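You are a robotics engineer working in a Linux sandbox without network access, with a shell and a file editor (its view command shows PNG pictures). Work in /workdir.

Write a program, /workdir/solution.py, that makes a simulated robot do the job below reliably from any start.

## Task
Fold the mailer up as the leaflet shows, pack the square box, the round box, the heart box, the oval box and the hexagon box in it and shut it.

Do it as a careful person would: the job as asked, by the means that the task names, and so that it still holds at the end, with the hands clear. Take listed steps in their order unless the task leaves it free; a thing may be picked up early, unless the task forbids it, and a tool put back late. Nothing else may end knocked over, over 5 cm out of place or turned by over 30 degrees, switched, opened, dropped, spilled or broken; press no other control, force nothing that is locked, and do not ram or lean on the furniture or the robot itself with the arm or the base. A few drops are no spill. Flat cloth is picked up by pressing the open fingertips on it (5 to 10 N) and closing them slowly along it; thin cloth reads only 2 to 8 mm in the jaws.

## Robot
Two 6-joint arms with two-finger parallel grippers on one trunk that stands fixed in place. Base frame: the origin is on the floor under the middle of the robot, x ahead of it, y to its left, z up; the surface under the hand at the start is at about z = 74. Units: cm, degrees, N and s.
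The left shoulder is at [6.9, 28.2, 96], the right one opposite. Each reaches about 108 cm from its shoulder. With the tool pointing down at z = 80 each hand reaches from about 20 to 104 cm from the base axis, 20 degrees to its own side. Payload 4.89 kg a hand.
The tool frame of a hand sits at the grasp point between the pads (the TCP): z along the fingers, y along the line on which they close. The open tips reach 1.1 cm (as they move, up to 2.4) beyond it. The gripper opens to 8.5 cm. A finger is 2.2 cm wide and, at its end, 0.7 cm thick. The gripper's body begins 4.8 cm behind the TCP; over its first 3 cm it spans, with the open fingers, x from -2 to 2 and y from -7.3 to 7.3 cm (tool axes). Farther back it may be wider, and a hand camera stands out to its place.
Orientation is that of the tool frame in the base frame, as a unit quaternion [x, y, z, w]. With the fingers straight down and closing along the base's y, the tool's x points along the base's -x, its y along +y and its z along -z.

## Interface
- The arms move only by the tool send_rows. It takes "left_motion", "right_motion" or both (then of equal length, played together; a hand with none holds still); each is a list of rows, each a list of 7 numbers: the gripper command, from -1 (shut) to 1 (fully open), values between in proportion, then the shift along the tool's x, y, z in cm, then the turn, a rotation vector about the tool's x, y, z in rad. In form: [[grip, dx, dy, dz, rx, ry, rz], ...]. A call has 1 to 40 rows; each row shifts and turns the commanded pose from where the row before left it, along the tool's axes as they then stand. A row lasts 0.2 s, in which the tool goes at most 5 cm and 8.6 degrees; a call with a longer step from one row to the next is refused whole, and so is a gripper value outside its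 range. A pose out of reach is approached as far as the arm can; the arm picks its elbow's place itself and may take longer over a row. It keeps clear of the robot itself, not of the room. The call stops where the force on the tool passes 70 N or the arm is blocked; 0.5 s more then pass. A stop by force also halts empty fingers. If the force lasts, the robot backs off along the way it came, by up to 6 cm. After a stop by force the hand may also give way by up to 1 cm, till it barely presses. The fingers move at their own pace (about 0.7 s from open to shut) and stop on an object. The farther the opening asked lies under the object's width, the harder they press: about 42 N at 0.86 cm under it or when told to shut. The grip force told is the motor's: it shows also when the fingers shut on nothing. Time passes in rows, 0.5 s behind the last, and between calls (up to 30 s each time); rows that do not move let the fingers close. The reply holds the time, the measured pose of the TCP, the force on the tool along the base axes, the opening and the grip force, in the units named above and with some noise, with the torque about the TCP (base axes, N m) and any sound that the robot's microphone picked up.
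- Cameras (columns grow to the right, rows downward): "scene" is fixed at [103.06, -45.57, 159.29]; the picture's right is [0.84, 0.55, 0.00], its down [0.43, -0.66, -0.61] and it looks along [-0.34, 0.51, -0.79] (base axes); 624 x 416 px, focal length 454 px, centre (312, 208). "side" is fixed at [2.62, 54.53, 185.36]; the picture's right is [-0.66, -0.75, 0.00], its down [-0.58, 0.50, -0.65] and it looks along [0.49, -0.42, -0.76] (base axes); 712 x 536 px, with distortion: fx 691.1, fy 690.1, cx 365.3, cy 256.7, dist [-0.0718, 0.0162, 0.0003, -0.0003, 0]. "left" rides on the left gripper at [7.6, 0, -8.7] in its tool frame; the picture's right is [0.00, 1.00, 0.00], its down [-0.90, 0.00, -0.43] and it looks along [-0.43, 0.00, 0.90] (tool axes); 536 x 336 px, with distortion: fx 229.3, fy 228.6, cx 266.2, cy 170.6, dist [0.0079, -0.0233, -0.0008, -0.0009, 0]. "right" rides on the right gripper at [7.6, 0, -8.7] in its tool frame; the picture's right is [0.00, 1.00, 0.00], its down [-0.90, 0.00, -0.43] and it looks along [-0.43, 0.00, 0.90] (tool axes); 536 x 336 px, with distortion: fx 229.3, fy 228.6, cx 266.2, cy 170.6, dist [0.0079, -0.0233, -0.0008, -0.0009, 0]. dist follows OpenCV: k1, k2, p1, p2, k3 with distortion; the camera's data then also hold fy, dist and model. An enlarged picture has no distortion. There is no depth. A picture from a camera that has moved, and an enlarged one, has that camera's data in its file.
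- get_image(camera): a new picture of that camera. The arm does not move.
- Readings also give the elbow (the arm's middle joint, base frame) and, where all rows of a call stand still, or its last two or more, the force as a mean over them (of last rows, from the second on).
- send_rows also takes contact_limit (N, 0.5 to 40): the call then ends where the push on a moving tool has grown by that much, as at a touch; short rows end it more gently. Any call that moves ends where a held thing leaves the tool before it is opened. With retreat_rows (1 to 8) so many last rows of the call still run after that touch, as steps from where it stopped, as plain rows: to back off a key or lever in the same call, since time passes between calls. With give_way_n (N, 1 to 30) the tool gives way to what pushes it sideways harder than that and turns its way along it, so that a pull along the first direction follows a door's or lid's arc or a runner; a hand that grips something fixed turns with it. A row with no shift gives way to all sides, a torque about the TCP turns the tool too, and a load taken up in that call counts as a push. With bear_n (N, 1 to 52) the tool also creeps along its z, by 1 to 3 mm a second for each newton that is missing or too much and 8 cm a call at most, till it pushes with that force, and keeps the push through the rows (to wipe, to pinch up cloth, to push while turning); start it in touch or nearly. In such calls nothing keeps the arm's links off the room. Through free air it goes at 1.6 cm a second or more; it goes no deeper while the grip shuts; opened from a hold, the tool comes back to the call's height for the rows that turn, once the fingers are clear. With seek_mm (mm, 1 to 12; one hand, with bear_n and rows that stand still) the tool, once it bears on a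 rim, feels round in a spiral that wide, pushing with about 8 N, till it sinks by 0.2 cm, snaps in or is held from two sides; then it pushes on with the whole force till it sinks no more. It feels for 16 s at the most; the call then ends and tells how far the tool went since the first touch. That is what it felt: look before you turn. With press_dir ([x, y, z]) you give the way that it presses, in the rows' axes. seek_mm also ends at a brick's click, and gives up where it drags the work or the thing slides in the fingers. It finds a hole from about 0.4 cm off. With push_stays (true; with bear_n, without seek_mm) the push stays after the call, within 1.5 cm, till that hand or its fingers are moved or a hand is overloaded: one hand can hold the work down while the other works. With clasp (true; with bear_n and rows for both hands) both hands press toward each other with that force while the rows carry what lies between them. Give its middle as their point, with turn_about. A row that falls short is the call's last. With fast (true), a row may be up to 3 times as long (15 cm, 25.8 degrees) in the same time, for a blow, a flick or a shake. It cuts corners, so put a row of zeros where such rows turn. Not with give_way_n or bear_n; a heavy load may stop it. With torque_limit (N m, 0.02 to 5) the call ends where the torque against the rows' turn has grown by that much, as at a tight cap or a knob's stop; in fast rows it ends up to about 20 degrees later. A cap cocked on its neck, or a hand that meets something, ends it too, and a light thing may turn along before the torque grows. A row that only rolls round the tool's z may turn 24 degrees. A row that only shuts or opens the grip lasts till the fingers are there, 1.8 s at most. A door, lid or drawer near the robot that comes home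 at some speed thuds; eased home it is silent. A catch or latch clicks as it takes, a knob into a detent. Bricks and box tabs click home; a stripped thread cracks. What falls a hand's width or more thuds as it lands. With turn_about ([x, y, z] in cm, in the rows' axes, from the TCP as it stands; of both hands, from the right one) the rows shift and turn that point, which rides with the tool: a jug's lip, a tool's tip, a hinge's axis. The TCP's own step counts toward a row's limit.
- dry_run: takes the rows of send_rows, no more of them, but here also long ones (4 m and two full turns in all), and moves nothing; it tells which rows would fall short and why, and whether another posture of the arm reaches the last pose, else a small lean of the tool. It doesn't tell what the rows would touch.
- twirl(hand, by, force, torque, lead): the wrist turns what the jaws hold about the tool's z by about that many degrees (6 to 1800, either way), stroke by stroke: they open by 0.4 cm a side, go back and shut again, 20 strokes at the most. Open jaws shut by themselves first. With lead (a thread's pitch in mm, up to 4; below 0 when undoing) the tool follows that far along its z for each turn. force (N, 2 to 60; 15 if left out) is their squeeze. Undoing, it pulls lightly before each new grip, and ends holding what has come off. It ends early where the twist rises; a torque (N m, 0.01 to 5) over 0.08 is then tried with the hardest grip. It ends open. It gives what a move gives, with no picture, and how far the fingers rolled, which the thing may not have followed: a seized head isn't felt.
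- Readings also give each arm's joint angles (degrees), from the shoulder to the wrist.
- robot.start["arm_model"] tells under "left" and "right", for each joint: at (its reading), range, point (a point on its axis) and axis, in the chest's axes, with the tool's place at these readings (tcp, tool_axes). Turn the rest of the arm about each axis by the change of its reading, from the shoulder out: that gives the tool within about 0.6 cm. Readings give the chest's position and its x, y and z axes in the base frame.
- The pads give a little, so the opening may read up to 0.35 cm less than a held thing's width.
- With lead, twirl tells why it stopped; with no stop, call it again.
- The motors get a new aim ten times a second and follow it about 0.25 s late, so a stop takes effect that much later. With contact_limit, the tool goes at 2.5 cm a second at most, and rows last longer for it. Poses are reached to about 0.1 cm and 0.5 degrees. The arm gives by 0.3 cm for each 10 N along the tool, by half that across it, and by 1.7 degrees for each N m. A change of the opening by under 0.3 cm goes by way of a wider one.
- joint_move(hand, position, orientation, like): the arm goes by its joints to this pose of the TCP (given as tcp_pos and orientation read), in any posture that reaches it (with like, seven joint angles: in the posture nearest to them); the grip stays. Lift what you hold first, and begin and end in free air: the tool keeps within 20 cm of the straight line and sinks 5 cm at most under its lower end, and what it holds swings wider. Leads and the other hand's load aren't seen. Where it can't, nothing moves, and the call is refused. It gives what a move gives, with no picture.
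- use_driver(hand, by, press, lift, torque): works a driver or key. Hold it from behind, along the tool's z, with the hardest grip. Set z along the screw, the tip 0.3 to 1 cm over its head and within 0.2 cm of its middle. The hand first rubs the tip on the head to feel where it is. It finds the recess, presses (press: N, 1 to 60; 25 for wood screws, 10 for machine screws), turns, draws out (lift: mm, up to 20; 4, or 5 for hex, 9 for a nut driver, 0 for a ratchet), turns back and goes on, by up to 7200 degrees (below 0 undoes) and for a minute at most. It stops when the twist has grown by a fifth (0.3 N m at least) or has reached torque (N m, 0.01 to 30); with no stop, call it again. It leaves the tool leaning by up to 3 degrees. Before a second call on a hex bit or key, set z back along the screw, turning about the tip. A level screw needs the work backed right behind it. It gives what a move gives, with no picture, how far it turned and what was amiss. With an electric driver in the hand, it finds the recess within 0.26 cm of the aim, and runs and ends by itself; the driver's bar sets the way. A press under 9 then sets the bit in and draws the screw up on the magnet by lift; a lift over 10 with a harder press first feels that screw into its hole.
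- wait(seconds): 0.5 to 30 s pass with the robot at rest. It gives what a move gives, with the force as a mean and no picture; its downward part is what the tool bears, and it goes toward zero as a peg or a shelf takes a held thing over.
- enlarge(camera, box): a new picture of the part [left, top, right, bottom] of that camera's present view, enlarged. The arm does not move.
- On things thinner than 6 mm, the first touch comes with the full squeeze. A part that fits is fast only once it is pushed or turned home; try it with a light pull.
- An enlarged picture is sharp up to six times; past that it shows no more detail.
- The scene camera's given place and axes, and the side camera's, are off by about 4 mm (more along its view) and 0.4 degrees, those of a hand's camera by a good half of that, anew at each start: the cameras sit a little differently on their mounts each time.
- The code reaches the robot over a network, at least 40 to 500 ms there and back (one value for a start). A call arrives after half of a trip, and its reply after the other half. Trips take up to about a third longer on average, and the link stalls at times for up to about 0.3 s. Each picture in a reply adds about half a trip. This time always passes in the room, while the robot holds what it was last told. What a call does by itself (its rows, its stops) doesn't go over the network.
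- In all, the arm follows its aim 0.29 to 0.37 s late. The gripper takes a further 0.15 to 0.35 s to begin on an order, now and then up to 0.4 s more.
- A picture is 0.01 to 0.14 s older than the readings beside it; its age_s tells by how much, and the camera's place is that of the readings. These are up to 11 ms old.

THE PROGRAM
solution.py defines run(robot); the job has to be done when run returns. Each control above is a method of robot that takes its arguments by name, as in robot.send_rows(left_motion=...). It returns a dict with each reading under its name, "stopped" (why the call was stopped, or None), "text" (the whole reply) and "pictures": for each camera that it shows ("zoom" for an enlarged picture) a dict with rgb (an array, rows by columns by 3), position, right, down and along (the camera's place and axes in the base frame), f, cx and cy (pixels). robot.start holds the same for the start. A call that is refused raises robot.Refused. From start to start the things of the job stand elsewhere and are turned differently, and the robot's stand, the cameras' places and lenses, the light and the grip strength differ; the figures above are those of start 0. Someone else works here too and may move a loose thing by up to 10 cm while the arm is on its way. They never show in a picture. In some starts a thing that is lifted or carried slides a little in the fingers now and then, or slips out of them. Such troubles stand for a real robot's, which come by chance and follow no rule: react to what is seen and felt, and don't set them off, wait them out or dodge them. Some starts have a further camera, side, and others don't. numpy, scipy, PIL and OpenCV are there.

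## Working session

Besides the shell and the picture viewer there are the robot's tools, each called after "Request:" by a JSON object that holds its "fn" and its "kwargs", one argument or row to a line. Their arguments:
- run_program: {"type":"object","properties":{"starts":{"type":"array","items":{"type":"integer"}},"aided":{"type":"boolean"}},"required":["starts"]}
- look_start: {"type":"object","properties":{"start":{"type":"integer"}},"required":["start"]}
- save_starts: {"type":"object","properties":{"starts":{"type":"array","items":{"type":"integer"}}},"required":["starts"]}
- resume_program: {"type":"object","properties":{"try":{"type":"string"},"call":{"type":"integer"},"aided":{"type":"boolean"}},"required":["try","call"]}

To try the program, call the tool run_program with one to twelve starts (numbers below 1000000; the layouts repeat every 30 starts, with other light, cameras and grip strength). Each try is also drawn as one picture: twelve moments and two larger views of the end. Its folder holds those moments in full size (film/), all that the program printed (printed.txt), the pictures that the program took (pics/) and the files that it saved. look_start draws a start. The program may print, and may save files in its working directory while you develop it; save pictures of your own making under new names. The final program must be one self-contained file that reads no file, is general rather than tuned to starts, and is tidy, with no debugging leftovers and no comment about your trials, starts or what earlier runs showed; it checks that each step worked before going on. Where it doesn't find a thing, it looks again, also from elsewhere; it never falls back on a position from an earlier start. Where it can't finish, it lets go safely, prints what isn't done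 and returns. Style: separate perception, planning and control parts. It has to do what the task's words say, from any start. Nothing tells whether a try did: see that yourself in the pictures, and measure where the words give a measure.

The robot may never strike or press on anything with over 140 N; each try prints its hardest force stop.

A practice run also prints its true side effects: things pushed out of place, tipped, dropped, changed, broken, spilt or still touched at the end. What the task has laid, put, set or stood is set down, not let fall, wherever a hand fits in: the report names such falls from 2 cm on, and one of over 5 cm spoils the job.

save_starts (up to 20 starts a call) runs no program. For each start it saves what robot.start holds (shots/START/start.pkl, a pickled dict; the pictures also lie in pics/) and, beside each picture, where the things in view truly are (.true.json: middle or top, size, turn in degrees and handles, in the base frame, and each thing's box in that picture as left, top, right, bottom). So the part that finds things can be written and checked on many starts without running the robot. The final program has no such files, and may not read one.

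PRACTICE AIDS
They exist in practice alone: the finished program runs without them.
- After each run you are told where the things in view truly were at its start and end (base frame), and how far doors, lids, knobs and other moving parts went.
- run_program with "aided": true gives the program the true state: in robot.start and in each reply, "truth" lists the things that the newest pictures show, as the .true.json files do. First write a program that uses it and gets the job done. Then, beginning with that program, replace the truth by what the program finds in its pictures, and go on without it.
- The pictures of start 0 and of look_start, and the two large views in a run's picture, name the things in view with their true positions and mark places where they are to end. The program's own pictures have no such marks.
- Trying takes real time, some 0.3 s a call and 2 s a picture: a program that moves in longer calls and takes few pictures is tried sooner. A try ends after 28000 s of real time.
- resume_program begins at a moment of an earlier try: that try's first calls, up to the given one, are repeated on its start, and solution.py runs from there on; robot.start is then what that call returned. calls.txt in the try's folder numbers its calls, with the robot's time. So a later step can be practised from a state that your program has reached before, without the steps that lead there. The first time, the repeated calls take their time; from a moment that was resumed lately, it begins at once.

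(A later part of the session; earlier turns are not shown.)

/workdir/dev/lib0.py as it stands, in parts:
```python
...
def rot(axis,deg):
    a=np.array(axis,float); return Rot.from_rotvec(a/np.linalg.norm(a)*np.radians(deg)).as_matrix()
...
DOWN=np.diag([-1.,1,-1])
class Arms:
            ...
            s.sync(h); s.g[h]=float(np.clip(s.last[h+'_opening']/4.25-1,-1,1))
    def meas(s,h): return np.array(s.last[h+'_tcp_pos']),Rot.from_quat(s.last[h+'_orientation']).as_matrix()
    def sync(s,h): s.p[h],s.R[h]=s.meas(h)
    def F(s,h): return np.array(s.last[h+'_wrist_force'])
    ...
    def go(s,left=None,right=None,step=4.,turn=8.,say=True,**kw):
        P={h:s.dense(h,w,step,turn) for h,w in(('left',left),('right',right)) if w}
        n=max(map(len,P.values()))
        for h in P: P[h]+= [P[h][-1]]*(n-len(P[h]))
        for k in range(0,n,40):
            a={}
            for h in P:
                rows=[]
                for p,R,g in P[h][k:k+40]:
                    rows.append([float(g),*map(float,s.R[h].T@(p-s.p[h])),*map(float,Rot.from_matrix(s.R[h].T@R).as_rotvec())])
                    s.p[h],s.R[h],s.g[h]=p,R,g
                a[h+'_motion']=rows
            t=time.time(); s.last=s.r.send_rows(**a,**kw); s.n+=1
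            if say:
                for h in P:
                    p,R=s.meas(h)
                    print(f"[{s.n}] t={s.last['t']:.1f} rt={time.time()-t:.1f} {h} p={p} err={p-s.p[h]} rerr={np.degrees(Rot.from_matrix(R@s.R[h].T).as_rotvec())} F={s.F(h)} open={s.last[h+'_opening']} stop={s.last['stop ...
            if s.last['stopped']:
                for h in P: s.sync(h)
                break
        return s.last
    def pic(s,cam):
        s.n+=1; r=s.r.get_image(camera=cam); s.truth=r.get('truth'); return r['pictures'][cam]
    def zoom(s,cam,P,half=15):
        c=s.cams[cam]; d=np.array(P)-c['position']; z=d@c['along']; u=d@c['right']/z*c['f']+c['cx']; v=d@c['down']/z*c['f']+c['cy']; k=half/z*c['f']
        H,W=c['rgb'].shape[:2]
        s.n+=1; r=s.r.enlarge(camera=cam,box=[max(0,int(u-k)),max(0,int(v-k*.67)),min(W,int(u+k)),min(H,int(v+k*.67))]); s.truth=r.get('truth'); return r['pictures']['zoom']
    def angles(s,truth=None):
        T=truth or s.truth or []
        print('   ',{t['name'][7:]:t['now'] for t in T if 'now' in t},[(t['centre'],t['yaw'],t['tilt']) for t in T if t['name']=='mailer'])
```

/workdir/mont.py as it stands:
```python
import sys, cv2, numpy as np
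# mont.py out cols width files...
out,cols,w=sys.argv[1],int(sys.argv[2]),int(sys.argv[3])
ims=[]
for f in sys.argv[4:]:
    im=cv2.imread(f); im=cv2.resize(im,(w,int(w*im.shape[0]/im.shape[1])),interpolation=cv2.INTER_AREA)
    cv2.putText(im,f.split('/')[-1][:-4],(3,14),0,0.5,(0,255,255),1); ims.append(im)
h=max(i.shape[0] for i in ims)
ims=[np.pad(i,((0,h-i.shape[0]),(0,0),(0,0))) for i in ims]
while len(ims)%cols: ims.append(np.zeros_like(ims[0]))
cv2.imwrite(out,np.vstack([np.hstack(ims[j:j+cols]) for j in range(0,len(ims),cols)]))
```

```bash
cd /workdir; head -c 4500 runs/004_start5/printed.txt; ls runs/004_start5/pics | grep png; python3 mont.py pics/m.png 2 624 $(ls runs/004_start5/pics/*.png | tail -6)
```

```text
[1] t=1.6 rt=0.7 left p=[73.59 11.51 96.22] err=[-0.11  0.01  0.22] rerr=[0.11 0.23 0.  ] F=[-0.2 -0.6 -0.3] open=8.51 stop=None ["left joints allow a turn about the tool's z of: [190.0, -160.0]"]
dict_keys(['stopped', 'text', 't', 'left_tcp_pos', 'left_orientation', 'left_wrist_force', 'left_moment', 'left_opening', 'left_gripper_force', 'left_joint angles', 'left_elbow', 'right_tcp_pos', 'right_orientation', 'right_wrist_force', 'right_moment', 'right_opening', 'right_gripper_force', 'right_joint angles', 'right_elbow', "left joints allow a turn about the tool's z of", 'chest position', 'chest axes', 'truth', 'pictures']) []
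t: 1.6
left_tcp_pos: [73.59, 11.51, 96.22]
left_orientation: [0.0, 1.0, 0.001, -0.002]
left_wrist_force: [-0.2, -0.6, -0.3]
left_moment: [0.01, -0.01, -0.03]
left_opening: 8.51
left_gripper_force: 0.0
left_joint angles: [13.9, 36.1, 0.0, 68.4, 104.4, 90.1, 13.9]
left_elbow: [30.14, 35.25, 130.45]
right_tcp_pos: [68.99, -33.09, 100.32]
right_orientation: [0.0, 1.0, 0.0, 0.0]
right_wrist_force: [-0.3, -0.2, 0.3]
right_moment: [-0.04, -0.01, -0.01]
right_opening: 8.53
right_gripper_force: 0.0
right_joint angles: [-4.1, 20.2, 0.0, 86.7, 106.9, 90.0, -4.1]
right_elbow: [20.78, -42.4, 135.98]
left joints allow a turn about the tool's z of: [190.0, -160.0]
chest position: [-0.0, 0.01, 96.02]
chest axes: [[1.0, -0.0001, 0.0], [0.0001, 1.0, 0.0001], [0.0, -0.0001, 1.0]]
    {'lid': 0.0, 'back wall': -0.0, 'left lid wing': 0.0, 'right lid wing': 0.0, 'left back ear': 0.0, 'lid flap': 0.0, 'right back ear': 0.0, 'left side': 0.0, 'right side': 0.0} [([73.7, -2.5, 74.1], 0.0, 0)]
[3] t=3.6 rt=0.7 left p=[73.49 -6.42 92.01] err=[-0.21  0.08  0.01] rerr=[0.11 0.   0.  ] F=[ 0.4 -0.8  0.3] open=8.51 stop=None ["left joints allow a turn about the tool's z of: [200.0, -140.0]"]
    {'front wall': -0.0, 'wall top': -0.0, 'inner wall': 0.0, 'left side': 0.0, 'right side': 0.0, 'left front ear': -0.0, 'right front ear': -0.0, 'back wall': -0.0, 'left back ear': 0.0} [([73.7, -2.5, 74.1], 0.0, 0)]
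[5] t=6.1 rt=0.9 left p=[73.7  -0.57 77.86] err=[ 0.   -0.07 -0.14] rerr=[-0.23 -0.23  0.  ] F=[ 0.8  0.4 -0.6] open=0.0 stop=None ["left joints allow a turn about the tool's z of: [190.0, -150.0]"]
[7] t=8.4 rt=1.2 left p=[73.75 -0.53 76.67] err=[ 0.05 -0.03  2.67] rerr=[-0.23 -0.11  0.  ] F=[ 1.  -0.4 -0.2] open=0.0 stop=stopped in row 7 (left hand): the force on the tool changed by as much as was asked; the commanded pose now lies on the row's line, as far along as the tool got ["left joints allow a turn about the tool's z of: [190.0, -150.0]", "stopped in row 7 (left hand): the force on the tool changed by as much as was asked; the commanded pose now lies on the row's line, as far along as the tool got"]
[8] t=9.9 rt=1.1 left p=[73.66 -0.46 76.67] err=[-0.09  0.07  0.  ] rerr=[-0.   -0.11  0.  ] F=[-0.3 -0.7  0.5] open=0.0 stop=None ["left joints allow a turn about the tool's z of: [190.0, -150.0]"]
[9] t=11.3 rt=0.9 left p=[73.66 -0.46 76.65] err=[-0.09  0.07  0.18] rerr=[-0.   -0.11  0.  ] F=[-0.6  0.7  4. ] open=0.0 stop=None ["left joints allow a turn about the tool's z of: [190.0, -150.0]"]
[10] t=12.7 rt=1.2 left p=[73.66 -0.46 76.65] err=[-0.09  0.07  0.38] rerr=[-0.   -0.11  0.  ] F=[-2.7  1.6  7.5] open=0.0 stop=None ["left joints allow a turn about the tool's z of: [190.0, -150.0]"]
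[11] t=14.1 rt=1.1 left p=[73.73 -0.51 76.66] err=[-0.02  0.02  0.59] rerr=[ 0.11 -0.    0.  ] F=[-3.6  2.3 10. ] open=0.0 stop=None ["left joints allow a turn about the tool's z of: [190.0, -150.0]"]
[12] t=15.6 rt=1.0 left p=[73.73 -0.52 76.65] err=[-0.02  0.01  0.78] rerr=[-0.   -0.11  0.  ] F=[-5.   2.2 15.9] open=0.0 stop=None ["left joints allow a turn about the tool's z of: [190.0, -150.0]"]
[13] t=16.9 rt=0.9 left p=[73.74 -0.52 76.64] err=[-0.01  0.01  0.97] rerr=[-0.   -0.11  0.  ] F=[-5.1  3.6 19.8] open=0.0 stop=None ["left joints allow a turn about the tool's z of: [190.0, -150.0]"]
[16] t=21.1 rt=2.7 right p=[87.43 -6.54 82.08] err=[-0.27 -0.04  0.08] rerr=[-0.23  0.11 -0.11] F=[ 0.7 -0.3 -0.7] open=0.0 stop=None ["right joints allow a turn about the tool's z of: [160.0, -190.0]"]
    {'back wall': 0.1, 'right side': 0.0, 'right front ear': -0.0, 'front wall': -0.0, 'left side': 0.1, 'left back ear': 0.1, 'right back ear': 0.1, 'wall top': -0.0, 'lid': -0.0} [([73.8, -2.5, 74.1], 0.0, 0)]
t: 21.1
left_tcp_pos: [73.75, -0.52, 76.64]
left_orientation: [0.0, 1.0, -0.002, 0.002]
left_wrist_force: [-4.5, 2.4, 18.6]
left_000_left.png
000_right.png
000_scene.png
000_side.png
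002_left.png
004_left.png
007_left.png
017_zoom.png
018_zoom.png
020_scene.png
```

View /workdir/pics/m.png

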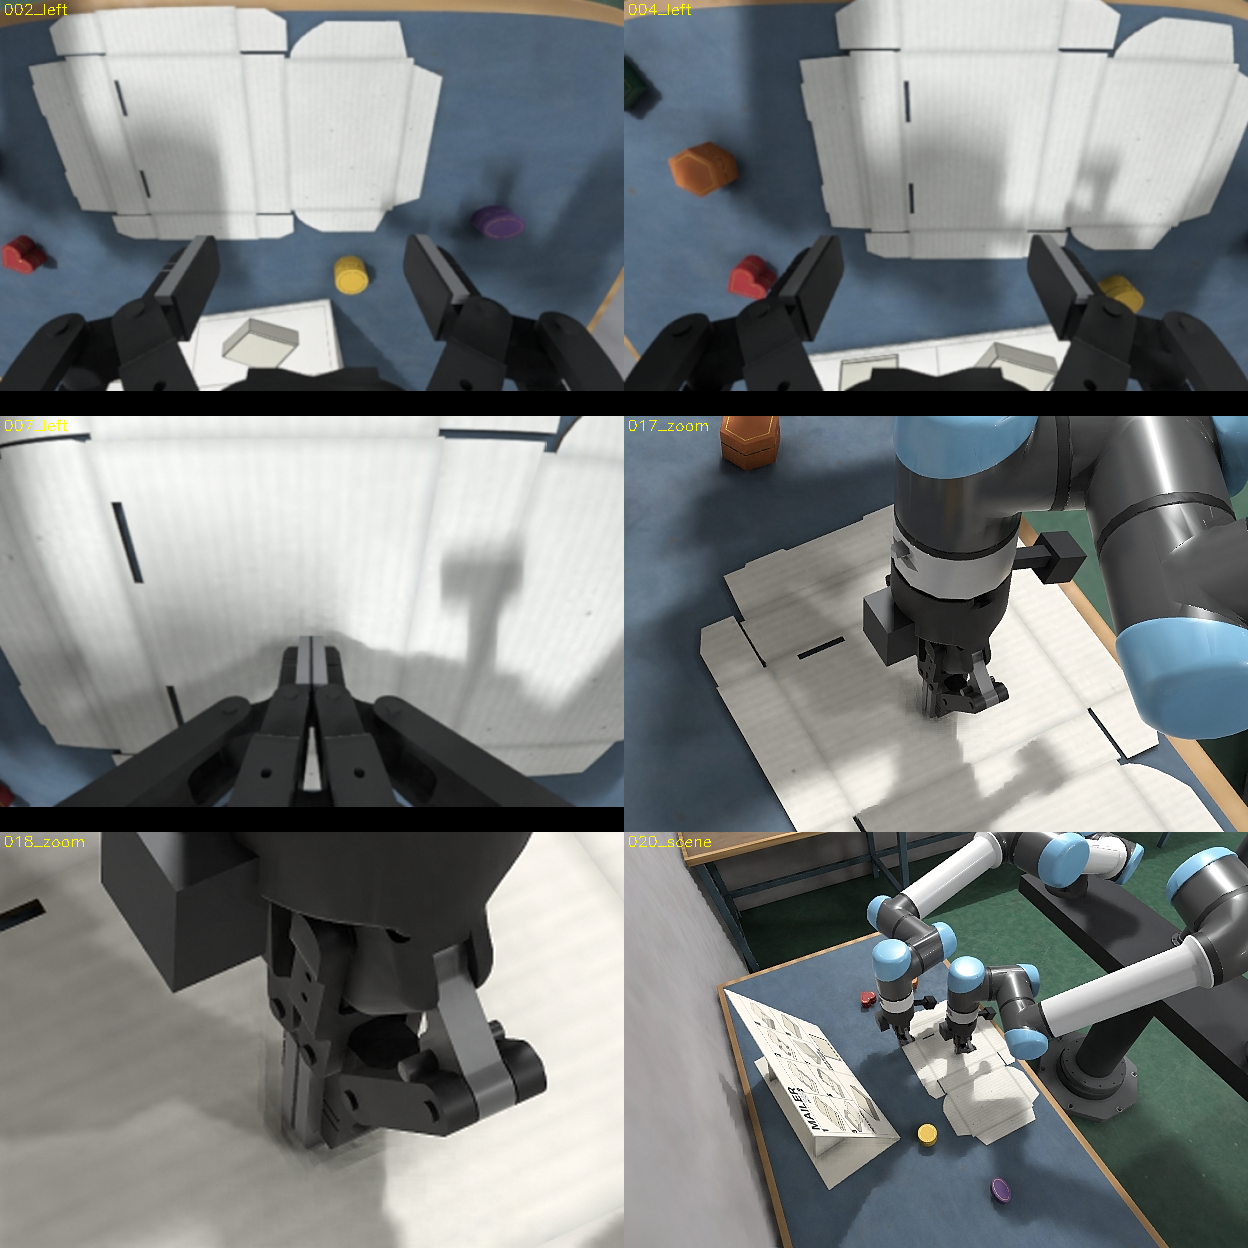

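```bash
cd /workdir; python3 - <<'E'
s=open('dev/lib0.py').read()
a=s.index('                    print(f"[{s.n}]'); b=s.index('\n',a)
s=s[:a]+'''                    print(f"[{s.n}] t={s.last['t']:.1f} {h[0]} p={s.loc(p)} err={s.M.T@(p-s.p[h])} re={np.degrees(np.linalg.norm(Rot.from_matrix(R@s.R[h].T).as_rotvec())):.1f} F={s.M.T@s.F(h)} o={s.last[h+'_opening']}", [l[:150] for l in s.last['text'].split('\\n') if not l.startswith(('left','right','t:','chest'))] or '')
                if s.watch: s.angles(s.last.get('truth'),s.watch)'''+s[b:]
s=s.replace("s.n=0\n","s.n=0; s.M=np.eye(3); s.c=np.zeros(3); s.watch=None; s.truth=None\n")
s=s.replace("    def meas(","    def loc(s,p): return s.M.T@(p-s.c)\n    def W(s,x,y,z): return s.c+s.M@[x,y,z]\n    def meas(")
s=s.replace("def angles(s,truth=None):","def angles(s,truth=None,only=None):").replace("if 'now' in t}","if 'now' in t and (not only or any(o in t['name'] for o in only))}")
open('dev/lib0.py','w').write(s)
E
cat > dev/e2.py <<'E'
def run(robot):
    A=Arms(robot); A.cams=robot.start['pictures']
    m=[t for t in robot.start['truth'] if t['name']=='mailer'][0]
    A.c=np.array(m['centre']); A.c[2]=74; M=A.M=rot(Z,m['yaw']); W=A.W
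    A.go(left=[(W(-2,3,15),M@DOWN,-1),(W(-2,3,3.2),)],right=[(W(15.5,-2,12),M@DOWN,-1),(W(15,-2,4),)])
    A.go(left=[(W(-2,3,1.4),),(None,),(None,)],step=.5)
    A.go(right=[(W(15,-2,2),)],step=.3,contact_limit=3)
    A.go(right=[(None,)]*2)
    z0=A.loc(A.meas('right')[0])[2]+.03
    A.pic('right'); A.angles()
    A.watch=['right side','right front']
    A.go(right=[(W(15,-2,z0),),(None,)])
    A.go(right=[(W(13.5,-2,z0),)],step=.1,contact_limit=4)
    A.go(right=[(None,)]*2)
    x0=A.loc(A.meas('right')[0])[0]
    L=4.1-.1
    for th in [0,3,6,10,15,20,25,30,35,40,45,50]:
        t=np.radians(th)
        A.go(right=[(W(x0-4.1+L*np.cos(t),-2,z0+L*np.sin(t)),),(None,),(None,)],step=.2)
    A.pic('right'); A.angles()
    A.zoom('scene',W(12,-2,2),10)
    A.go(right=[(A.p['right']+M@[4,0,0],)],step=1)
    A.go(right=[(None,)]*10)
    A.pic('right'); A.angles()
E
cat dev/lib0.py dev/e2.py > solution.py
```

```text
(no output)
```

Request:
{"fn": "run_program", "kwargs": {
  "starts": [5],
  "aided": true
}}

```text
start 5: the program ran to its end; ended at 39 s after 25 calls; force stops 0; side effects: mailer is still touched; picture: runs/005_start5/film.png
truly, at the start (base frame, cm): mailer middle [73.7, -2.5, 74.1], turned 0.0 degrees; square box middle [66.2, -36.5, 75.5], turned -59.0 degrees; mailer inside top [73.7, -2.3, 74.3], turned 0.0 degrees; round box middle [92.2, 17.1, 75.5], turned 73.0 degrees; heart box middle [89.2, -29.6, 75.3], turned 21.0 degrees; oval box middle [83.8, 35.6, 75.4], turned -90.0 degrees; hexagon box middle [74.8, -29.4, 75.5], turned 115.0 degrees; mailer left lid wing middle [63.5, 15.7, 74.1], turned to 0.0 degrees (shut 90.0, open 0.0); mailer lid flap middle [73.7, 23.7, 74.1], turned to 0.0 degrees (shut 90.0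, open 0.0); mailer lid middle [73.7, 15.5, 74.1], turned to 0.0 degrees (shut 90.0, open 0.0); mailer left back ear middle [62.5, 6.7, 74.1], turned to 0.0 degrees (shut 90.0, open 0.0); mailer inner wall middle [73.7, -16.4, 74.1], turned to 0.0 degrees (shut 90.0, open 0.0); mailer wall top middle [73.7, -14.1, 74.1], turned to -0.0 degrees (shut 90.0, open 0.0); mailer back wall middle [73.7, 6.8, 74.1], turned to -0.0 degrees (shut 90.0, open 0.0); mailer front wall middle [73.7, -11.7, 74.1], turned to -0.0 degrees (shut 90.0, open 0.0); mailer left front ear middle [62.5, -11.8, 74.1], turned to -0.0 degrees (shut 90.0, open 0.0)
truly, at the end (base frame, cm): mailer middle [73.6, -2.5, 74.1], turned 0.0 degrees; square box middle [66.2, -36.5, 75.5], turned -59.0 degrees; mailer inside top [73.6, -2.3, 74.3], turned 0.0 degrees; round box middle [92.2, 17.1, 75.5], turned 73.0 degrees; heart box middle [89.2, -29.6, 75.3], turned 21.0 degrees; oval box middle [83.8, 35.6, 75.4], turned -90.0 degrees; hexagon box middle [74.8, -29.4, 75.5], turned 115.0 degrees; mailer back wall middle [73.6, 6.8, 74.1], turned to 0.0 degrees (shut 90.0, open 0.0); mailer right side middle [84.8, -2.5, 74.1], turned to 0.0 degrees (shut 90.0, open 0.0); mailer left side middle [62.4, -2.4, 74.2], turned to 0.1 degrees (shut 90.0, open 0.0); mailer right front ear middle [84.7, -11.9, 74.2], turned to 0.0 degrees (shut 90.0, open 0.0); mailer left back ear middle [62.5, 6.7, 74.2], turned to 0.1 degrees (shut 90.0, open 0.0); mailer front wall middle [73.5, -11.7, 74.1], turned to -0.0 degrees (shut 90.0, open 0.0); mailer right back ear middle [84.8, 6.6, 74.2], turned to 0.1 degrees (shut 90.0, open 0.0); mailer wall top middle [73.5, -14.1, 74.1], turned to -0.0 degrees (shut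 90.0, open 0.0); mailer lid middle [73.7, 15.5, 74.1], turned to -0.0 degrees (shut 90.0, open 0.0)
truly, parts that move: mailer left lid wing turns from 90 (shut) to 0 (open) degrees: 0 at the start, 0 to 0 on the way, 0 at the end; mailer lid flap turns from 90 (shut) to 0 (open) degrees: 0 at the start, 0 to 0 on the way, 0 at the end; mailer lid turns from 90 (shut) to 0 (open) degrees: 0 at the start, 0 to 0 on the way, -0 at the end; mailer left back ear turns from 90 (shut) to 0 (open) degrees: 0 at the start, 0 to 0.1 on the way, 0.1 at the end; mailer inner wall turns from 90 (shut) to 0 (open) degrees: 0 at the start, 0 to 0 on the way, 0 at the end; mailer wall top turns from 90 (shut) to 0 (open) degrees: -0 at the start, -0 to -0 on the way, -0 at the end; mailer back wall turns from 90 (shut) to 0 (open) degrees: -0 at the start, -0 to 0.1 on the way, 0 at the end; mailer front wall turns from 90 (shut) to 0 (open) degrees: -0 at the start, -0 to -0 on the way, -0 at the end
 0)]
[11] t=19.0 r p=[14.28 -1.9   2.77] err=[ 0.09  0.1  -0.08] re=0.0 F=[-0.3 -0.3  0. ] o=0.01 
    {'right side': 0.0, 'right front ear': 0.0} [([73.6, -2.5, 74.1], 0.0, 0)]
[12] t=20.6 r p=[14.23 -1.92  3.05] err=[ 0.08  0.08 -0.07] re=0.0 F=[ 0.   0.1 -0.1] o=0.01 
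    {'right side': 0.0, 'right front ear': 0.0} [([73.6, -2.5, 74.1], 0.0, 0)]
[13] t=22.2 r p=[14.13 -1.95  3.4 ] err=[ 0.06  0.05 -0.07] re=0.0 F=[-0.5  0.8 -0.4] o=0.01 
    {'right side': 0.0, 'right front ear': 0.0} [([73.6, -2.5, 74.1], 0.0, 0)]
[14] t=23.9 r p=[14.03 -1.9   3.63] err=[ 0.06  0.1  -0.17] re=0.0 F=[0.4 0.  0.3] o=0.01 
    {'right side': 0.0, 'right front ear': 0.0} [([73.6, -2.5, 74.1], 0.0, 0)]
[15] t=25.5 r p=[13.88 -1.91  4.06] err=[ 0.04  0.09 -0.06] re=0.0 F=[-0.2 -0.2 -0.3] o=0.01 
    {'right side': 0.0, 'right front ear': 0.0} [([73.6, -2.5, 74.1], 0.0, 0)]
[16] t=27.1 r p=[13.75 -1.98  4.37] err=[ 0.08  0.02 -0.06] re=0.0 F=[-0.5  0.1  0.8] o=0.01 
    {'right side': 0.0, 'right front ear': 0.0} [([73.6, -2.5, 74.1], 0.0, 0)]
[17] t=28.7 r p=[13.52 -1.99  4.61] err=[ 0.03  0.01 -0.11] re=0.0 F=[-0.1  0.1 -0.7] o=0.01 
    {'right side': 0.0, 'right front ear': 0.0} [([73.6, -2.5, 74.1], 0.0, 0)]
[18] t=30.3 r p=[13.31 -2.01  4.99] err=[ 0.04 -0.01 -0.01] re=0.0 F=[ 0.4  0.  -0.3] o=0.01 
    {'right side': 0.0, 'right front ear': 0.0} [([73.6, -2.5, 74.1], 0.0, 0)]
[19] t=31.9 r p=[13.14 -1.92  5.18] err=[ 0.1   0.08 -0.08] re=0.0 F=[-0.4 -0.6 -0.1] o=0.01 
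    {'right side': 0.0, 'right front ear': 0.0} [([73.6, -2.5, 74.1], 0.0, 0)]
[20] t=33.5 r p=[12.86 -1.98  5.45] err=[ 0.08  0.02 -0.04] re=0.0 F=[ 0.2 -0.5 -0.3] o=0.01 
    {'right side': 0.0, 'right front ear': 0.0} [([73.6, -2.5, 74.1], 0.0, 0)]
    {'right side': 0.0, 'back wall': 0.0, 'right front ear': 0.0, 'left side': 0.1, 'left back ear': 0.1, 'right back ear': 0.1, 'front wall': -0.0, 'wall top': -0.0, 'lid': -0.0} [([73.6, -2.5, 74.1], 0.0, 0)]
[23] t=35.7 r p=[16.74 -2.03  5.39] err=[-0.04 -0.03 -0.1 ] re=0.4 F=[-1.1 -0.2  0.6] o=0.01 
    {'right side': 0.0, 'right front ear': 0.0} [([73.6, -2.5, 74.1], 0.0, 0)]
[24] t=38.7 r p=[16.73 -2.01  5.4 ] err=[-0.05 -0.01 -0.09] re=0.4 F=[-0.5  0.6  0.7] o=0.01 
    {'right side': 0.0, 'right front ear': 0.0} [([73.6, -2.5, 74.1], 0.0, 0)]
    {'back wall': 0.0, 'right side': 0.0, 'left side': 0.1, 'right front ear': 0.0, 'left back ear': 0.1, 'front wall': -0.0, 'right back ear': 0.1, 'wall top': -0.0, 'lid': -0.0} [([73.6, -2.5, 74.1], 0.0, 0)]
```

```bash
cd /workdir; head -c 2800 runs/005_start5/printed.txt;  python3 mont.py pics/m.png 2 624 $(ls runs/005_start5/pics/*.png | tail -4)
```

```text
[1] t=3.5 l p=[-2.02  2.86  3.15] err=[-0.02 -0.14 -0.05] re=0.1 F=[-0.2 -0.2 -0.1] o=0.0 
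[1] t=3.5 r p=[14.93 -1.92  3.94] err=[-0.07  0.08 -0.06] re=0.3 F=[-0.2 -0.2 -0.2] o=0.01 
[2] t=5.5 l p=[-2.01  2.89  2.64] err=[-0.01 -0.11  1.24] re=0.1 F=[-8.7  2.7 26.7] o=0.0 
[3] t=7.8 r p=[14.93 -1.99  2.4 ] err=[-0.07  0.01  0.4 ] re=0.2 F=[-0.5 -0.3  2.1] o=0.01 ["stopped in row 7 (right hand): the force on the tool changed by as much as was asked; the commanded pose now lies on the row's line, as far along as t"]
[4] t=9.0 r p=[14.96 -1.95  2.4 ] err=[0.03 0.04 0.  ] re=0.1 F=[-0.3  0.6  2.3] o=0.01 
    {'right side': 0.1, 'back wall': 0.0, 'right front ear': -0.0, 'left side': 0.1, 'left back ear': 0.1, 'right back ear': 0.1, 'front wall': -0.0, 'wall top': -0.0, 'lid': -0.0} [([73.7, -2.5, 74.1], 0.0, 0)]
[6] t=10.4 r p=[15.03 -1.99  2.4 ] err=[ 0.03  0.01 -0.03] re=0.1 F=[-0.5  0.3  0.3] o=0.01 
    {'right side': 0.1, 'right front ear': -0.0} [([73.7, -2.5, 74.1], 0.0, 0)]
[7] t=13.2 r p=[14.3  -2.03  2.4 ] err=[ 0.8  -0.03 -0.03] re=0.1 F=[-0.5 -0.3 -0.8] o=0.01 ["stopped in row 11 (right hand): the force on the tool changed by as much as was asked; the commanded pose now lies on the row's line, as far along as "]
    {'right side': 0.0, 'right front ear': 0.0} [([73.6, -2.5, 74.1], 0.0, 0)]
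[8] t=14.4 r p=[14.31 -2.04  2.4 ] err=[ 0.01 -0.01  0.  ] re=0.0 F=[ 0.   0.8 -0.5] o=0.01 
    {'right side': 0.0, 'right front ear': 0.0} [([73.6, -2.5, 74.1], 0.0, 0)]
[9] t=15.8 r p=[14.21 -1.99  2.4 ] err=[-0.    0.01 -0.03] re=0.0 F=[0.1 0.7 0.5] o=0.01 
    {'right side': 0.0, 'right front ear': 0.0} [([73.6, -2.5, 74.1], 0.0, 0)]
[10] t=17.4 r p=[14.25 -1.89  2.59] err=[ 0.05  0.11 -0.05] re=0.0 F=[ 0.3 -0.4  0.9] o=0.01 
    {'right side': 0.0, 'right front ear': 0.0} [([73.6, -2.5, 74.1], 0.0, 0)]
[11] t=19.0 r p=[14.28 -1.9   2.77] err=[ 0.09  0.1  -0.08] re=0.0 F=[-0.3 -0.3  0. ] o=0.01 
    {'right side': 0.0, 'right front ear': 0.0} [([73.6, -2.5, 74.1], 0.0, 0)]
[12] t=20.6 r p=[14.23 -1.92  3.05] err=[ 0.08  0.08 -0.07] re=0.0 F=[ 0.   0.1 -0.1] o=0.01 
    {'right side': 0.0, 'right front ear': 0.0} [([73.6, -2.5, 74.1], 0.0, 0)]
[13] t=22.2 r p=[14.13 -1.95  3.4 ] err=[ 0.06  0.05 -0.07] re=0.0 F=[-0.5  0.8 -0.4] o=0.01 
    {'right side': 0.0, 'right front ear': 0.0} [([73.6, -2.5, 74.1], 0.0, 0)]
[14] t=23.9 r p=[14.03 -1.9   3.63] err=[ 0.06  0.1  -0.17] re=0.0 F=[0.4 0.  0.3] o=0.01 
    {'right side': 0.0, 'right front ear': 0.0} [([73.6, -2.5, 74.1], 0.0, 0)]
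[15] t=25.5 r p=[13.88 -1.91  4.06] err=[ 0.04  0.09 -0.06] re=0.0 F=[-0.2 -0.2 -0.3] o=0.01 
    {'right side': 0.0, 'right front ear': 0.0} [([73.6, -2.5, 74.1], 0.0, 0)]
[16] t=27.1 r p=[13.75 -1.98  4.37] err=[ 0.08  0.02 -0.06] re=0.0 F=[-0.5  0.1  0.8] o=0.01 
    {'righ
```

View /workdir/pics/m.png

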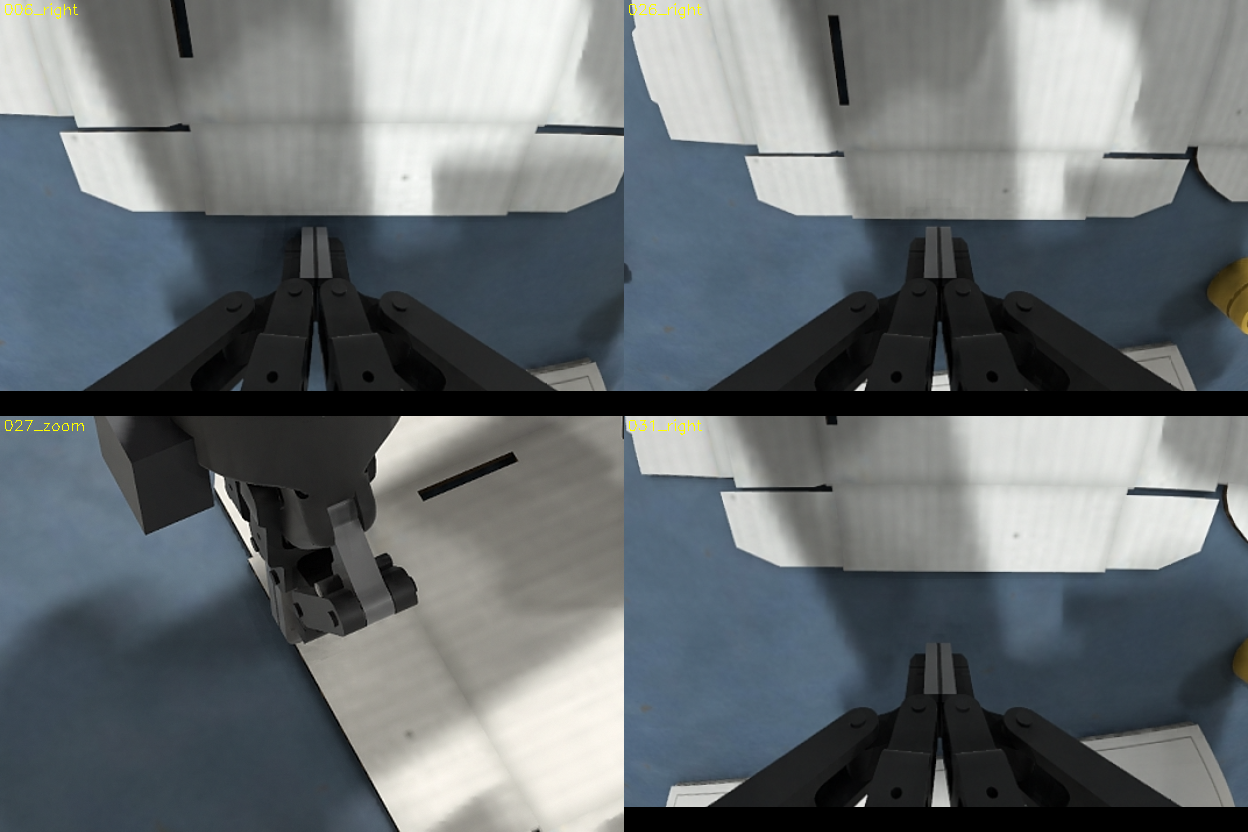

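```bash
cd /workdir; cat > dev/e2.py <<'E'
def run(robot):
    A=Arms(robot); A.cams=robot.start['pictures']
    m=[t for t in robot.start['truth'] if t['name']=='mailer'][0]
    A.c=np.array(m['centre']); A.c[2]=74; M=A.M=rot(Z,m['yaw']); W=A.W
    A.go(left=[(W(-2,3,15),M@DOWN,-1),(W(-2,3,3.2),)],right=[(W(15.5,-2,12),M@DOWN,-1),(W(15,-2,4),)],say=0)
    A.go(left=[(W(-1.85,3,1.2),),(None,),(None,)],step=.5)
    z0=2.43
    A.pic('right')
    A.watch=['right side','right front']
    A.go(right=[(W(15,-2,z0),),(None,)],step=1)
    x0=14.35
    A.go(right=[(W(x0-.3,-2,z0),),(None,),(None,)],step=.2)
    L=4.1-.3
    for th in [3,6,10,15,20,30,40,50]:
        t=np.radians(th)
        A.go(right=[(W(x0-4.1+L*np.cos(t),-2,z0+L*np.sin(t)),),(None,),(None,)],step=.2)
    A.pic('right'); A.angles()
    A.zoom('scene',W(12,-2,2),10)
    A.go(right=[(A.p['right']+M@[4,0,0],)],step=1)
    A.go(right=[(None,)]*10)
    A.pic('right'); A.angles()
E
cat dev/lib0.py dev/e2.py > solution.py
```

```text
(no output)
```

Request:
{"fn": "run_program", "kwargs": {
  "starts": [5],
  "aided": true
}}

```text
start 5: the program ran to its end; ended at 29 s after 18 calls; force stops 0; side effects: mailer is still touched; picture: runs/006_start5/film.png
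truly, at the start (base frame, cm): mailer middle [73.7, -2.5, 74.1], turned 0.0 degrees; square box middle [66.2, -36.5, 75.5], turned -59.0 degrees; mailer inside top [73.7, -2.3, 74.3], turned 0.0 degrees; round box middle [92.2, 17.1, 75.5], turned 73.0 degrees; heart box middle [89.2, -29.6, 75.3], turned 21.0 degrees; oval box middle [83.8, 35.6, 75.4], turned -90.0 degrees; hexagon box middle [74.8, -29.4, 75.5], turned 115.0 degrees; mailer left lid wing middle [63.5, 15.7, 74.1], turned to 0.0 degrees (shut 90.0, open 0.0); mailer lid flap middle [73.7, 23.7, 74.1], turned to 0.0 degrees (shut 90.0, open 0.0); mailer lid middle [73.7, 15.5, 74.1], turned to 0.0 degrees (shut 90.0, open 0.0); mailer left back ear middle [62.5, 6.7, 74.1], turned to 0.0 degrees (shut 90.0, open 0.0); mailer inner wall middle [73.7, -16.4, 74.1], turned to 0.0 degrees (shut 90.0, open 0.0); mailer wall top middle [73.7, -14.1, 74.1], turned to -0.0 degrees (shut 90.0, open 0.0); mailer back wall middle [73.7, 6.8, 74.1], turned to -0.0 degrees (shut 90.0, open 0.0); mailer front wall middle [73.7, -11.7, 74.1], turned to -0.0 degrees (shut 90.0, open 0.0); mailer left front ear middle [62.5, -11.8, 74.1], turned to -0.0 degrees (shut 90.0, open 0.0)
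truly, at the end (base frame, cm): mailer middle [73.8, -2.5, 74.1], turned 0.0 degrees; square box middle [66.2, -36.5, 75.5], turned -59.0 degrees; mailer inside top [73.8, -2.4, 74.3], turned 0.0 degrees; round box middle [92.2, 17.1, 75.5], turned 73.0 degrees; heart box middle [89.2, -29.6, 75.3], turned 21.0 degrees; oval box middle [83.8, 35.6, 75.4], turned -90.0 degrees; hexagon box middle [74.8, -29.4, 75.5], turned 115.0 degrees; mailer back wall middle [73.8, 6.7, 74.1], turned to 0.2 degrees (shut 90.0, open 0.0); mailer right side middle [84.9, -2.6, 74.9], turned to 21.9 degrees (shut 90.0, open 0.0); mailer left side middle [62.6, -2.5, 74.1], turned to 0.1 degrees (shut 90.0, open 0.0); mailer right front ear middle [84.8, -12.0, 74.9], turned to -0.0 degrees (shut 90.0, open 0.0); mailer left back ear middle [62.7, 6.7, 74.2], turned to 0.1 degrees (shut 90.0, open 0.0); mailer front wall middle [73.7, -11.8, 74.2], turned to -0.0 degrees (shut 90.0, open 0.0); mailer right back ear middle [84.9, 6.6, 74.9], turned to 0.1 degrees (shut 90.0, open 0.0); mailer wall top middle [73.7, -14.2, 74.2], turned to -0.0 degrees (shut 90.0, open 0.0); mailer lid middle [73.9, 15.4, 74.2], turned to -0.0 degrees (shut 90.0, open 0.0)
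truly, parts that move: mailer left lid wing turns from 90 (shut) to 0 (open) degrees: 0 at the start, 0 to 0 on the way, 0 at the end; mailer lid flap turns from 90 (shut) to 0 (open) degrees: 0 at the start, 0 to 0 on the way, 0 at the end; mailer lid turns from 90 (shut) to 0 (open) degrees: 0 at the start, 0 to 0 on the way, -0 at the end; mailer left back ear turns from 90 (shut) to 0 (open) degrees: 0 at the start, 0 to 0.1 on the way, 0.1 at the end; mailer inner wall turns from 90 (shut) to 0 (open) degrees: 0 at the start, 0 to 0 on the way, 0 at the end; mailer wall top turns from 90 (shut) to 0 (open) degrees: -0 at the start, -0 to -0 on the way, -0 at the end; mailer back wall turns from 90 (shut) to 0 (open) degrees: -0 at the start, -0 to 0.2 on the way, 0.2 at the end; mailer front wall turns from 90 (shut) to 0 (open) degrees: -0 at the start, -0 to -0 on the way, -0 at the end
=8.2 r p=[15.05 -1.91  2.43] err=[0.05 0.09 0.  ] re=0.2 F=[0.7 0.3 0.4] o=0.01 
    {'right side': 0.1, 'right front ear': -0.0} [([73.8, -2.5, 74.1], 0.0, 0)]
[5] t=10.4 r p=[14.35 -2.01  2.52] err=[ 0.3  -0.01  0.09] re=0.7 F=[11.5  1.9  0.4] o=0.01 
    {'right side': 1.7, 'right front ear': -0.0} [([73.8, -2.5, 74.1], 0.0, 0)]
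[6] t=11.8 r p=[14.33 -2.    2.69] err=[0.29 0.   0.06] re=0.6 F=[11.5 -0.2 -1. ] o=0.01 
    {'right side': 4.1, 'right front ear': -0.0} [([73.8, -2.5, 74.1], 0.0, 0)]
[7] t=13.2 r p=[14.32 -2.01  2.88] err=[ 0.29 -0.01  0.05] re=0.6 F=[10.   0.5 -1.5] o=0.01 
    {'right side': 6.8, 'right front ear': -0.0} [([73.8, -2.5, 74.1], 0.0, 0)]
[8] t=14.8 r p=[14.29 -2.02  3.08] err=[ 0.3  -0.02 -0.01] re=0.6 F=[10.4  0.8 -2.5] o=0.01 
    {'right side': 9.7, 'right front ear': -0.0} [([73.8, -2.5, 74.1], 0.0, 0)]
[9] t=16.4 r p=[14.26 -2.03  3.42] err=[ 0.34 -0.03  0.01] re=0.6 F=[ 9.6 -0.2 -3.1] o=0.01 
    {'right side': 14.1, 'right front ear': -0.0} [([73.8, -2.5, 74.1], 0.0, 0)]
[10] t=18.0 r p=[14.16 -2.02  3.78] err=[ 0.34 -0.02  0.05] re=0.6 F=[10.9 -0.1 -2. ] o=0.01 
    {'right side': 19.6, 'right front ear': -0.0} [([73.8, -2.5, 74.1], 0.0, 0)]
[11] t=20.1 r p=[13.83 -2.03  4.52] err=[ 0.29 -0.03  0.19] re=0.6 F=[ 9.2 -1.4  0.2] o=0.01 
    {'right side': 30.5, 'right front ear': -0.0} [([73.8, -2.5, 74.1], 0.0, 0)]
[12] t=22.1 r p=[13.44 -2.02  5.07] err=[ 0.28 -0.02  0.2 ] re=0.5 F=[ 8.8 -0.9  2.8] o=0.01 
    {'right side': 39.7, 'right front ear': -0.0} [([73.8, -2.5, 74.1], 0.0, 0)]
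[13] t=24.1 r p=[12.93 -2.03  5.6 ] err=[ 0.24 -0.03  0.26] re=0.4 F=[ 8.1 -0.7  2.8] o=0.01 
    {'right side': 49.2, 'right front ear': -0.0} [([73.8, -2.5, 74.1], 0.0, 0)]
    {'right side': 49.2, 'back wall': 0.2, 'right front ear': -0.0, 'left side': 0.1, 'left back ear': 0.1, 'right back ear': 0.1, 'front wall': -0.0, 'wall top': -0.0, 'lid': -0.0} [([73.8, -2.5, 74.1], 0.0, 0)]
[16] t=26.2 r p=[16.53 -2.11  5.28] err=[-0.16 -0.11 -0.06] re=0.2 F=[-0.3 -0.3 -0.1] o=0.01 
    {'right side': 21.9, 'right front ear': -0.0} [([73.8, -2.5, 74.1], 0.0, 0)]
[17] t=29.0 r p=[16.53 -2.12  5.32] err=[-0.16 -0.12 -0.02] re=0.2 F=[-0.1 -0.7  0.6] o=0.01 
    {'right side': 21.9, 'right front ear': -0.0} [([73.8, -2.5, 74.1], 0.0, 0)]
    {'back wall': 0.2, 'right side': 21.9, 'left side': 0.1, 'right front ear': -0.0, 'left back ear': 0.1, 'front wall': -0.0, 'right back ear': 0.1, 'wall top': -0.0, 'lid': -0.0} [([73.8, -2.5, 74.1], 0.0, 0)]
```

```bash
cd /workdir; head -c 1500 runs/006_start5/printed.txt
```

```text
[2] t=5.7 l p=[-1.9   2.86  2.64] err=[-0.05 -0.14  1.44] re=0.0 F=[-12.    4.6  31.5] o=0.0 
[4] t=8.2 r p=[15.05 -1.91  2.43] err=[0.05 0.09 0.  ] re=0.2 F=[0.7 0.3 0.4] o=0.01 
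    {'right side': 0.1, 'right front ear': -0.0} [([73.8, -2.5, 74.1], 0.0, 0)]
[5] t=10.4 r p=[14.35 -2.01  2.52] err=[ 0.3  -0.01  0.09] re=0.7 F=[11.5  1.9  0.4] o=0.01 
    {'right side': 1.7, 'right front ear': -0.0} [([73.8, -2.5, 74.1], 0.0, 0)]
[6] t=11.8 r p=[14.33 -2.    2.69] err=[0.29 0.   0.06] re=0.6 F=[11.5 -0.2 -1. ] o=0.01 
    {'right side': 4.1, 'right front ear': -0.0} [([73.8, -2.5, 74.1], 0.0, 0)]
[7] t=13.2 r p=[14.32 -2.01  2.88] err=[ 0.29 -0.01  0.05] re=0.6 F=[10.   0.5 -1.5] o=0.01 
    {'right side': 6.8, 'right front ear': -0.0} [([73.8, -2.5, 74.1], 0.0, 0)]
[8] t=14.8 r p=[14.29 -2.02  3.08] err=[ 0.3  -0.02 -0.01] re=0.6 F=[10.4  0.8 -2.5] o=0.01 
    {'right side': 9.7, 'right front ear': -0.0} [([73.8, -2.5, 74.1], 0.0, 0)]
[9] t=16.4 r p=[14.26 -2.03  3.42] err=[ 0.34 -0.03  0.01] re=0.6 F=[ 9.6 -0.2 -3.1] o=0.01 
    {'right side': 14.1, 'right front ear': -0.0} [([73.8, -2.5, 74.1], 0.0, 0)]
[10] t=18.0 r p=[14.16 -2.02  3.78] err=[ 0.34 -0.02  0.05] re=0.6 F=[10.9 -0.1 -2. ] o=0.01 
    {'right side': 19.6, 'right front ear': -0.0} [([73.8, -2.5, 74.1], 0.0, 0)]
[11] t=20.1 r p=[13.83 -2.03  4.52] err=[ 0.29 -0.03  0.19] re=0.6 F=[ 9.2 -1.4  0.2] o=0.01 
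    {'right side': 30.5, 'right front ear': -0.0} [([73.8, -2.5, 74.1], 0.0, 0)]
[12] t=22.1 r p=[13.44 -2.0
```

```bash
cd /workdir; cat > dev/e3.py <<'E'
def run(robot):
    A=Arms(robot)
    A.c=np.array([73.8,-2.5,74]); M=A.M=rot(Z,0); W=A.W
    A.p['left']=W(-1.85,3,1.2)
    A.pic('right')
    A.watch=['right side']
    T=2.4
    def P(th,h,dx=0):  # finger face touching edge
        t=np.radians(th); return (W(9.15+4.1*np.cos(t)+.15*np.sin(t)+1.1+dx,-2,h+T),)
    A.go(right=[(W(15,-2,T+.15),)],step=1,say=0)
    A.go(right=[P(22,.15),P(35,1.1),P(45,1.8),P(55,2.4),(None,),(None,)],step=.3)
    A.go(right=[P(70,2.8),(None,),(None,)],step=.3)
    A.go(right=[P(90,3),(None,),(None,)],step=.3)
    def Q(th,r=3.2):
        t=np.radians(th); return (W(9.15+r*np.cos(t)+.15*np.sin(t)+1.1,-2,.15+r*np.sin(t)-.15*np.cos(t)+T),)
    for th in (90,105,120,130):
        A.go(right=[Q(th-10),Q(th),(None,),(None,)],step=.4)
        if th==120: A.go(right=[(None,)]*40)
        A.go(right=[Q(th-10),Q(th-20),(W(13.5,-2,3+T),),(None,),(None,)],step=.6)
    A.go(right=[(W(13.5,-2,15),)],left=[(W(-2,3,15),)],say=0)
    # silhouettes
    zt=np.array([0,-np.cos(np.radians(25.4)),-np.sin(np.radians(25.4))]); xt=np.array([0,np.sin(np.radians(25.4)),-np.cos(np.radians(25.4))])
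    RL=np.c_[xt,np.cross(zt,xt),zt]
    A.go(right=[((65,-22,100),rot(Z,90)@DOWN)],left=[((65,20,108),),((65,10,108),RL,1)])
    for R,g in((rot(Z,90)@DOWN,-1),(rot(Z,90)@DOWN,1),(DOWN,-1)):
        A.go(right=[(None,R,g)]+[(None,)]*5,say=0)
        print(A.meas('right'))
        robot.enlarge(camera='left',box=[160,40,400,200])
        A.pic('left')
E
cat dev/lib0.py dev/e3.py > solution.py
```

```text
(no output)
```

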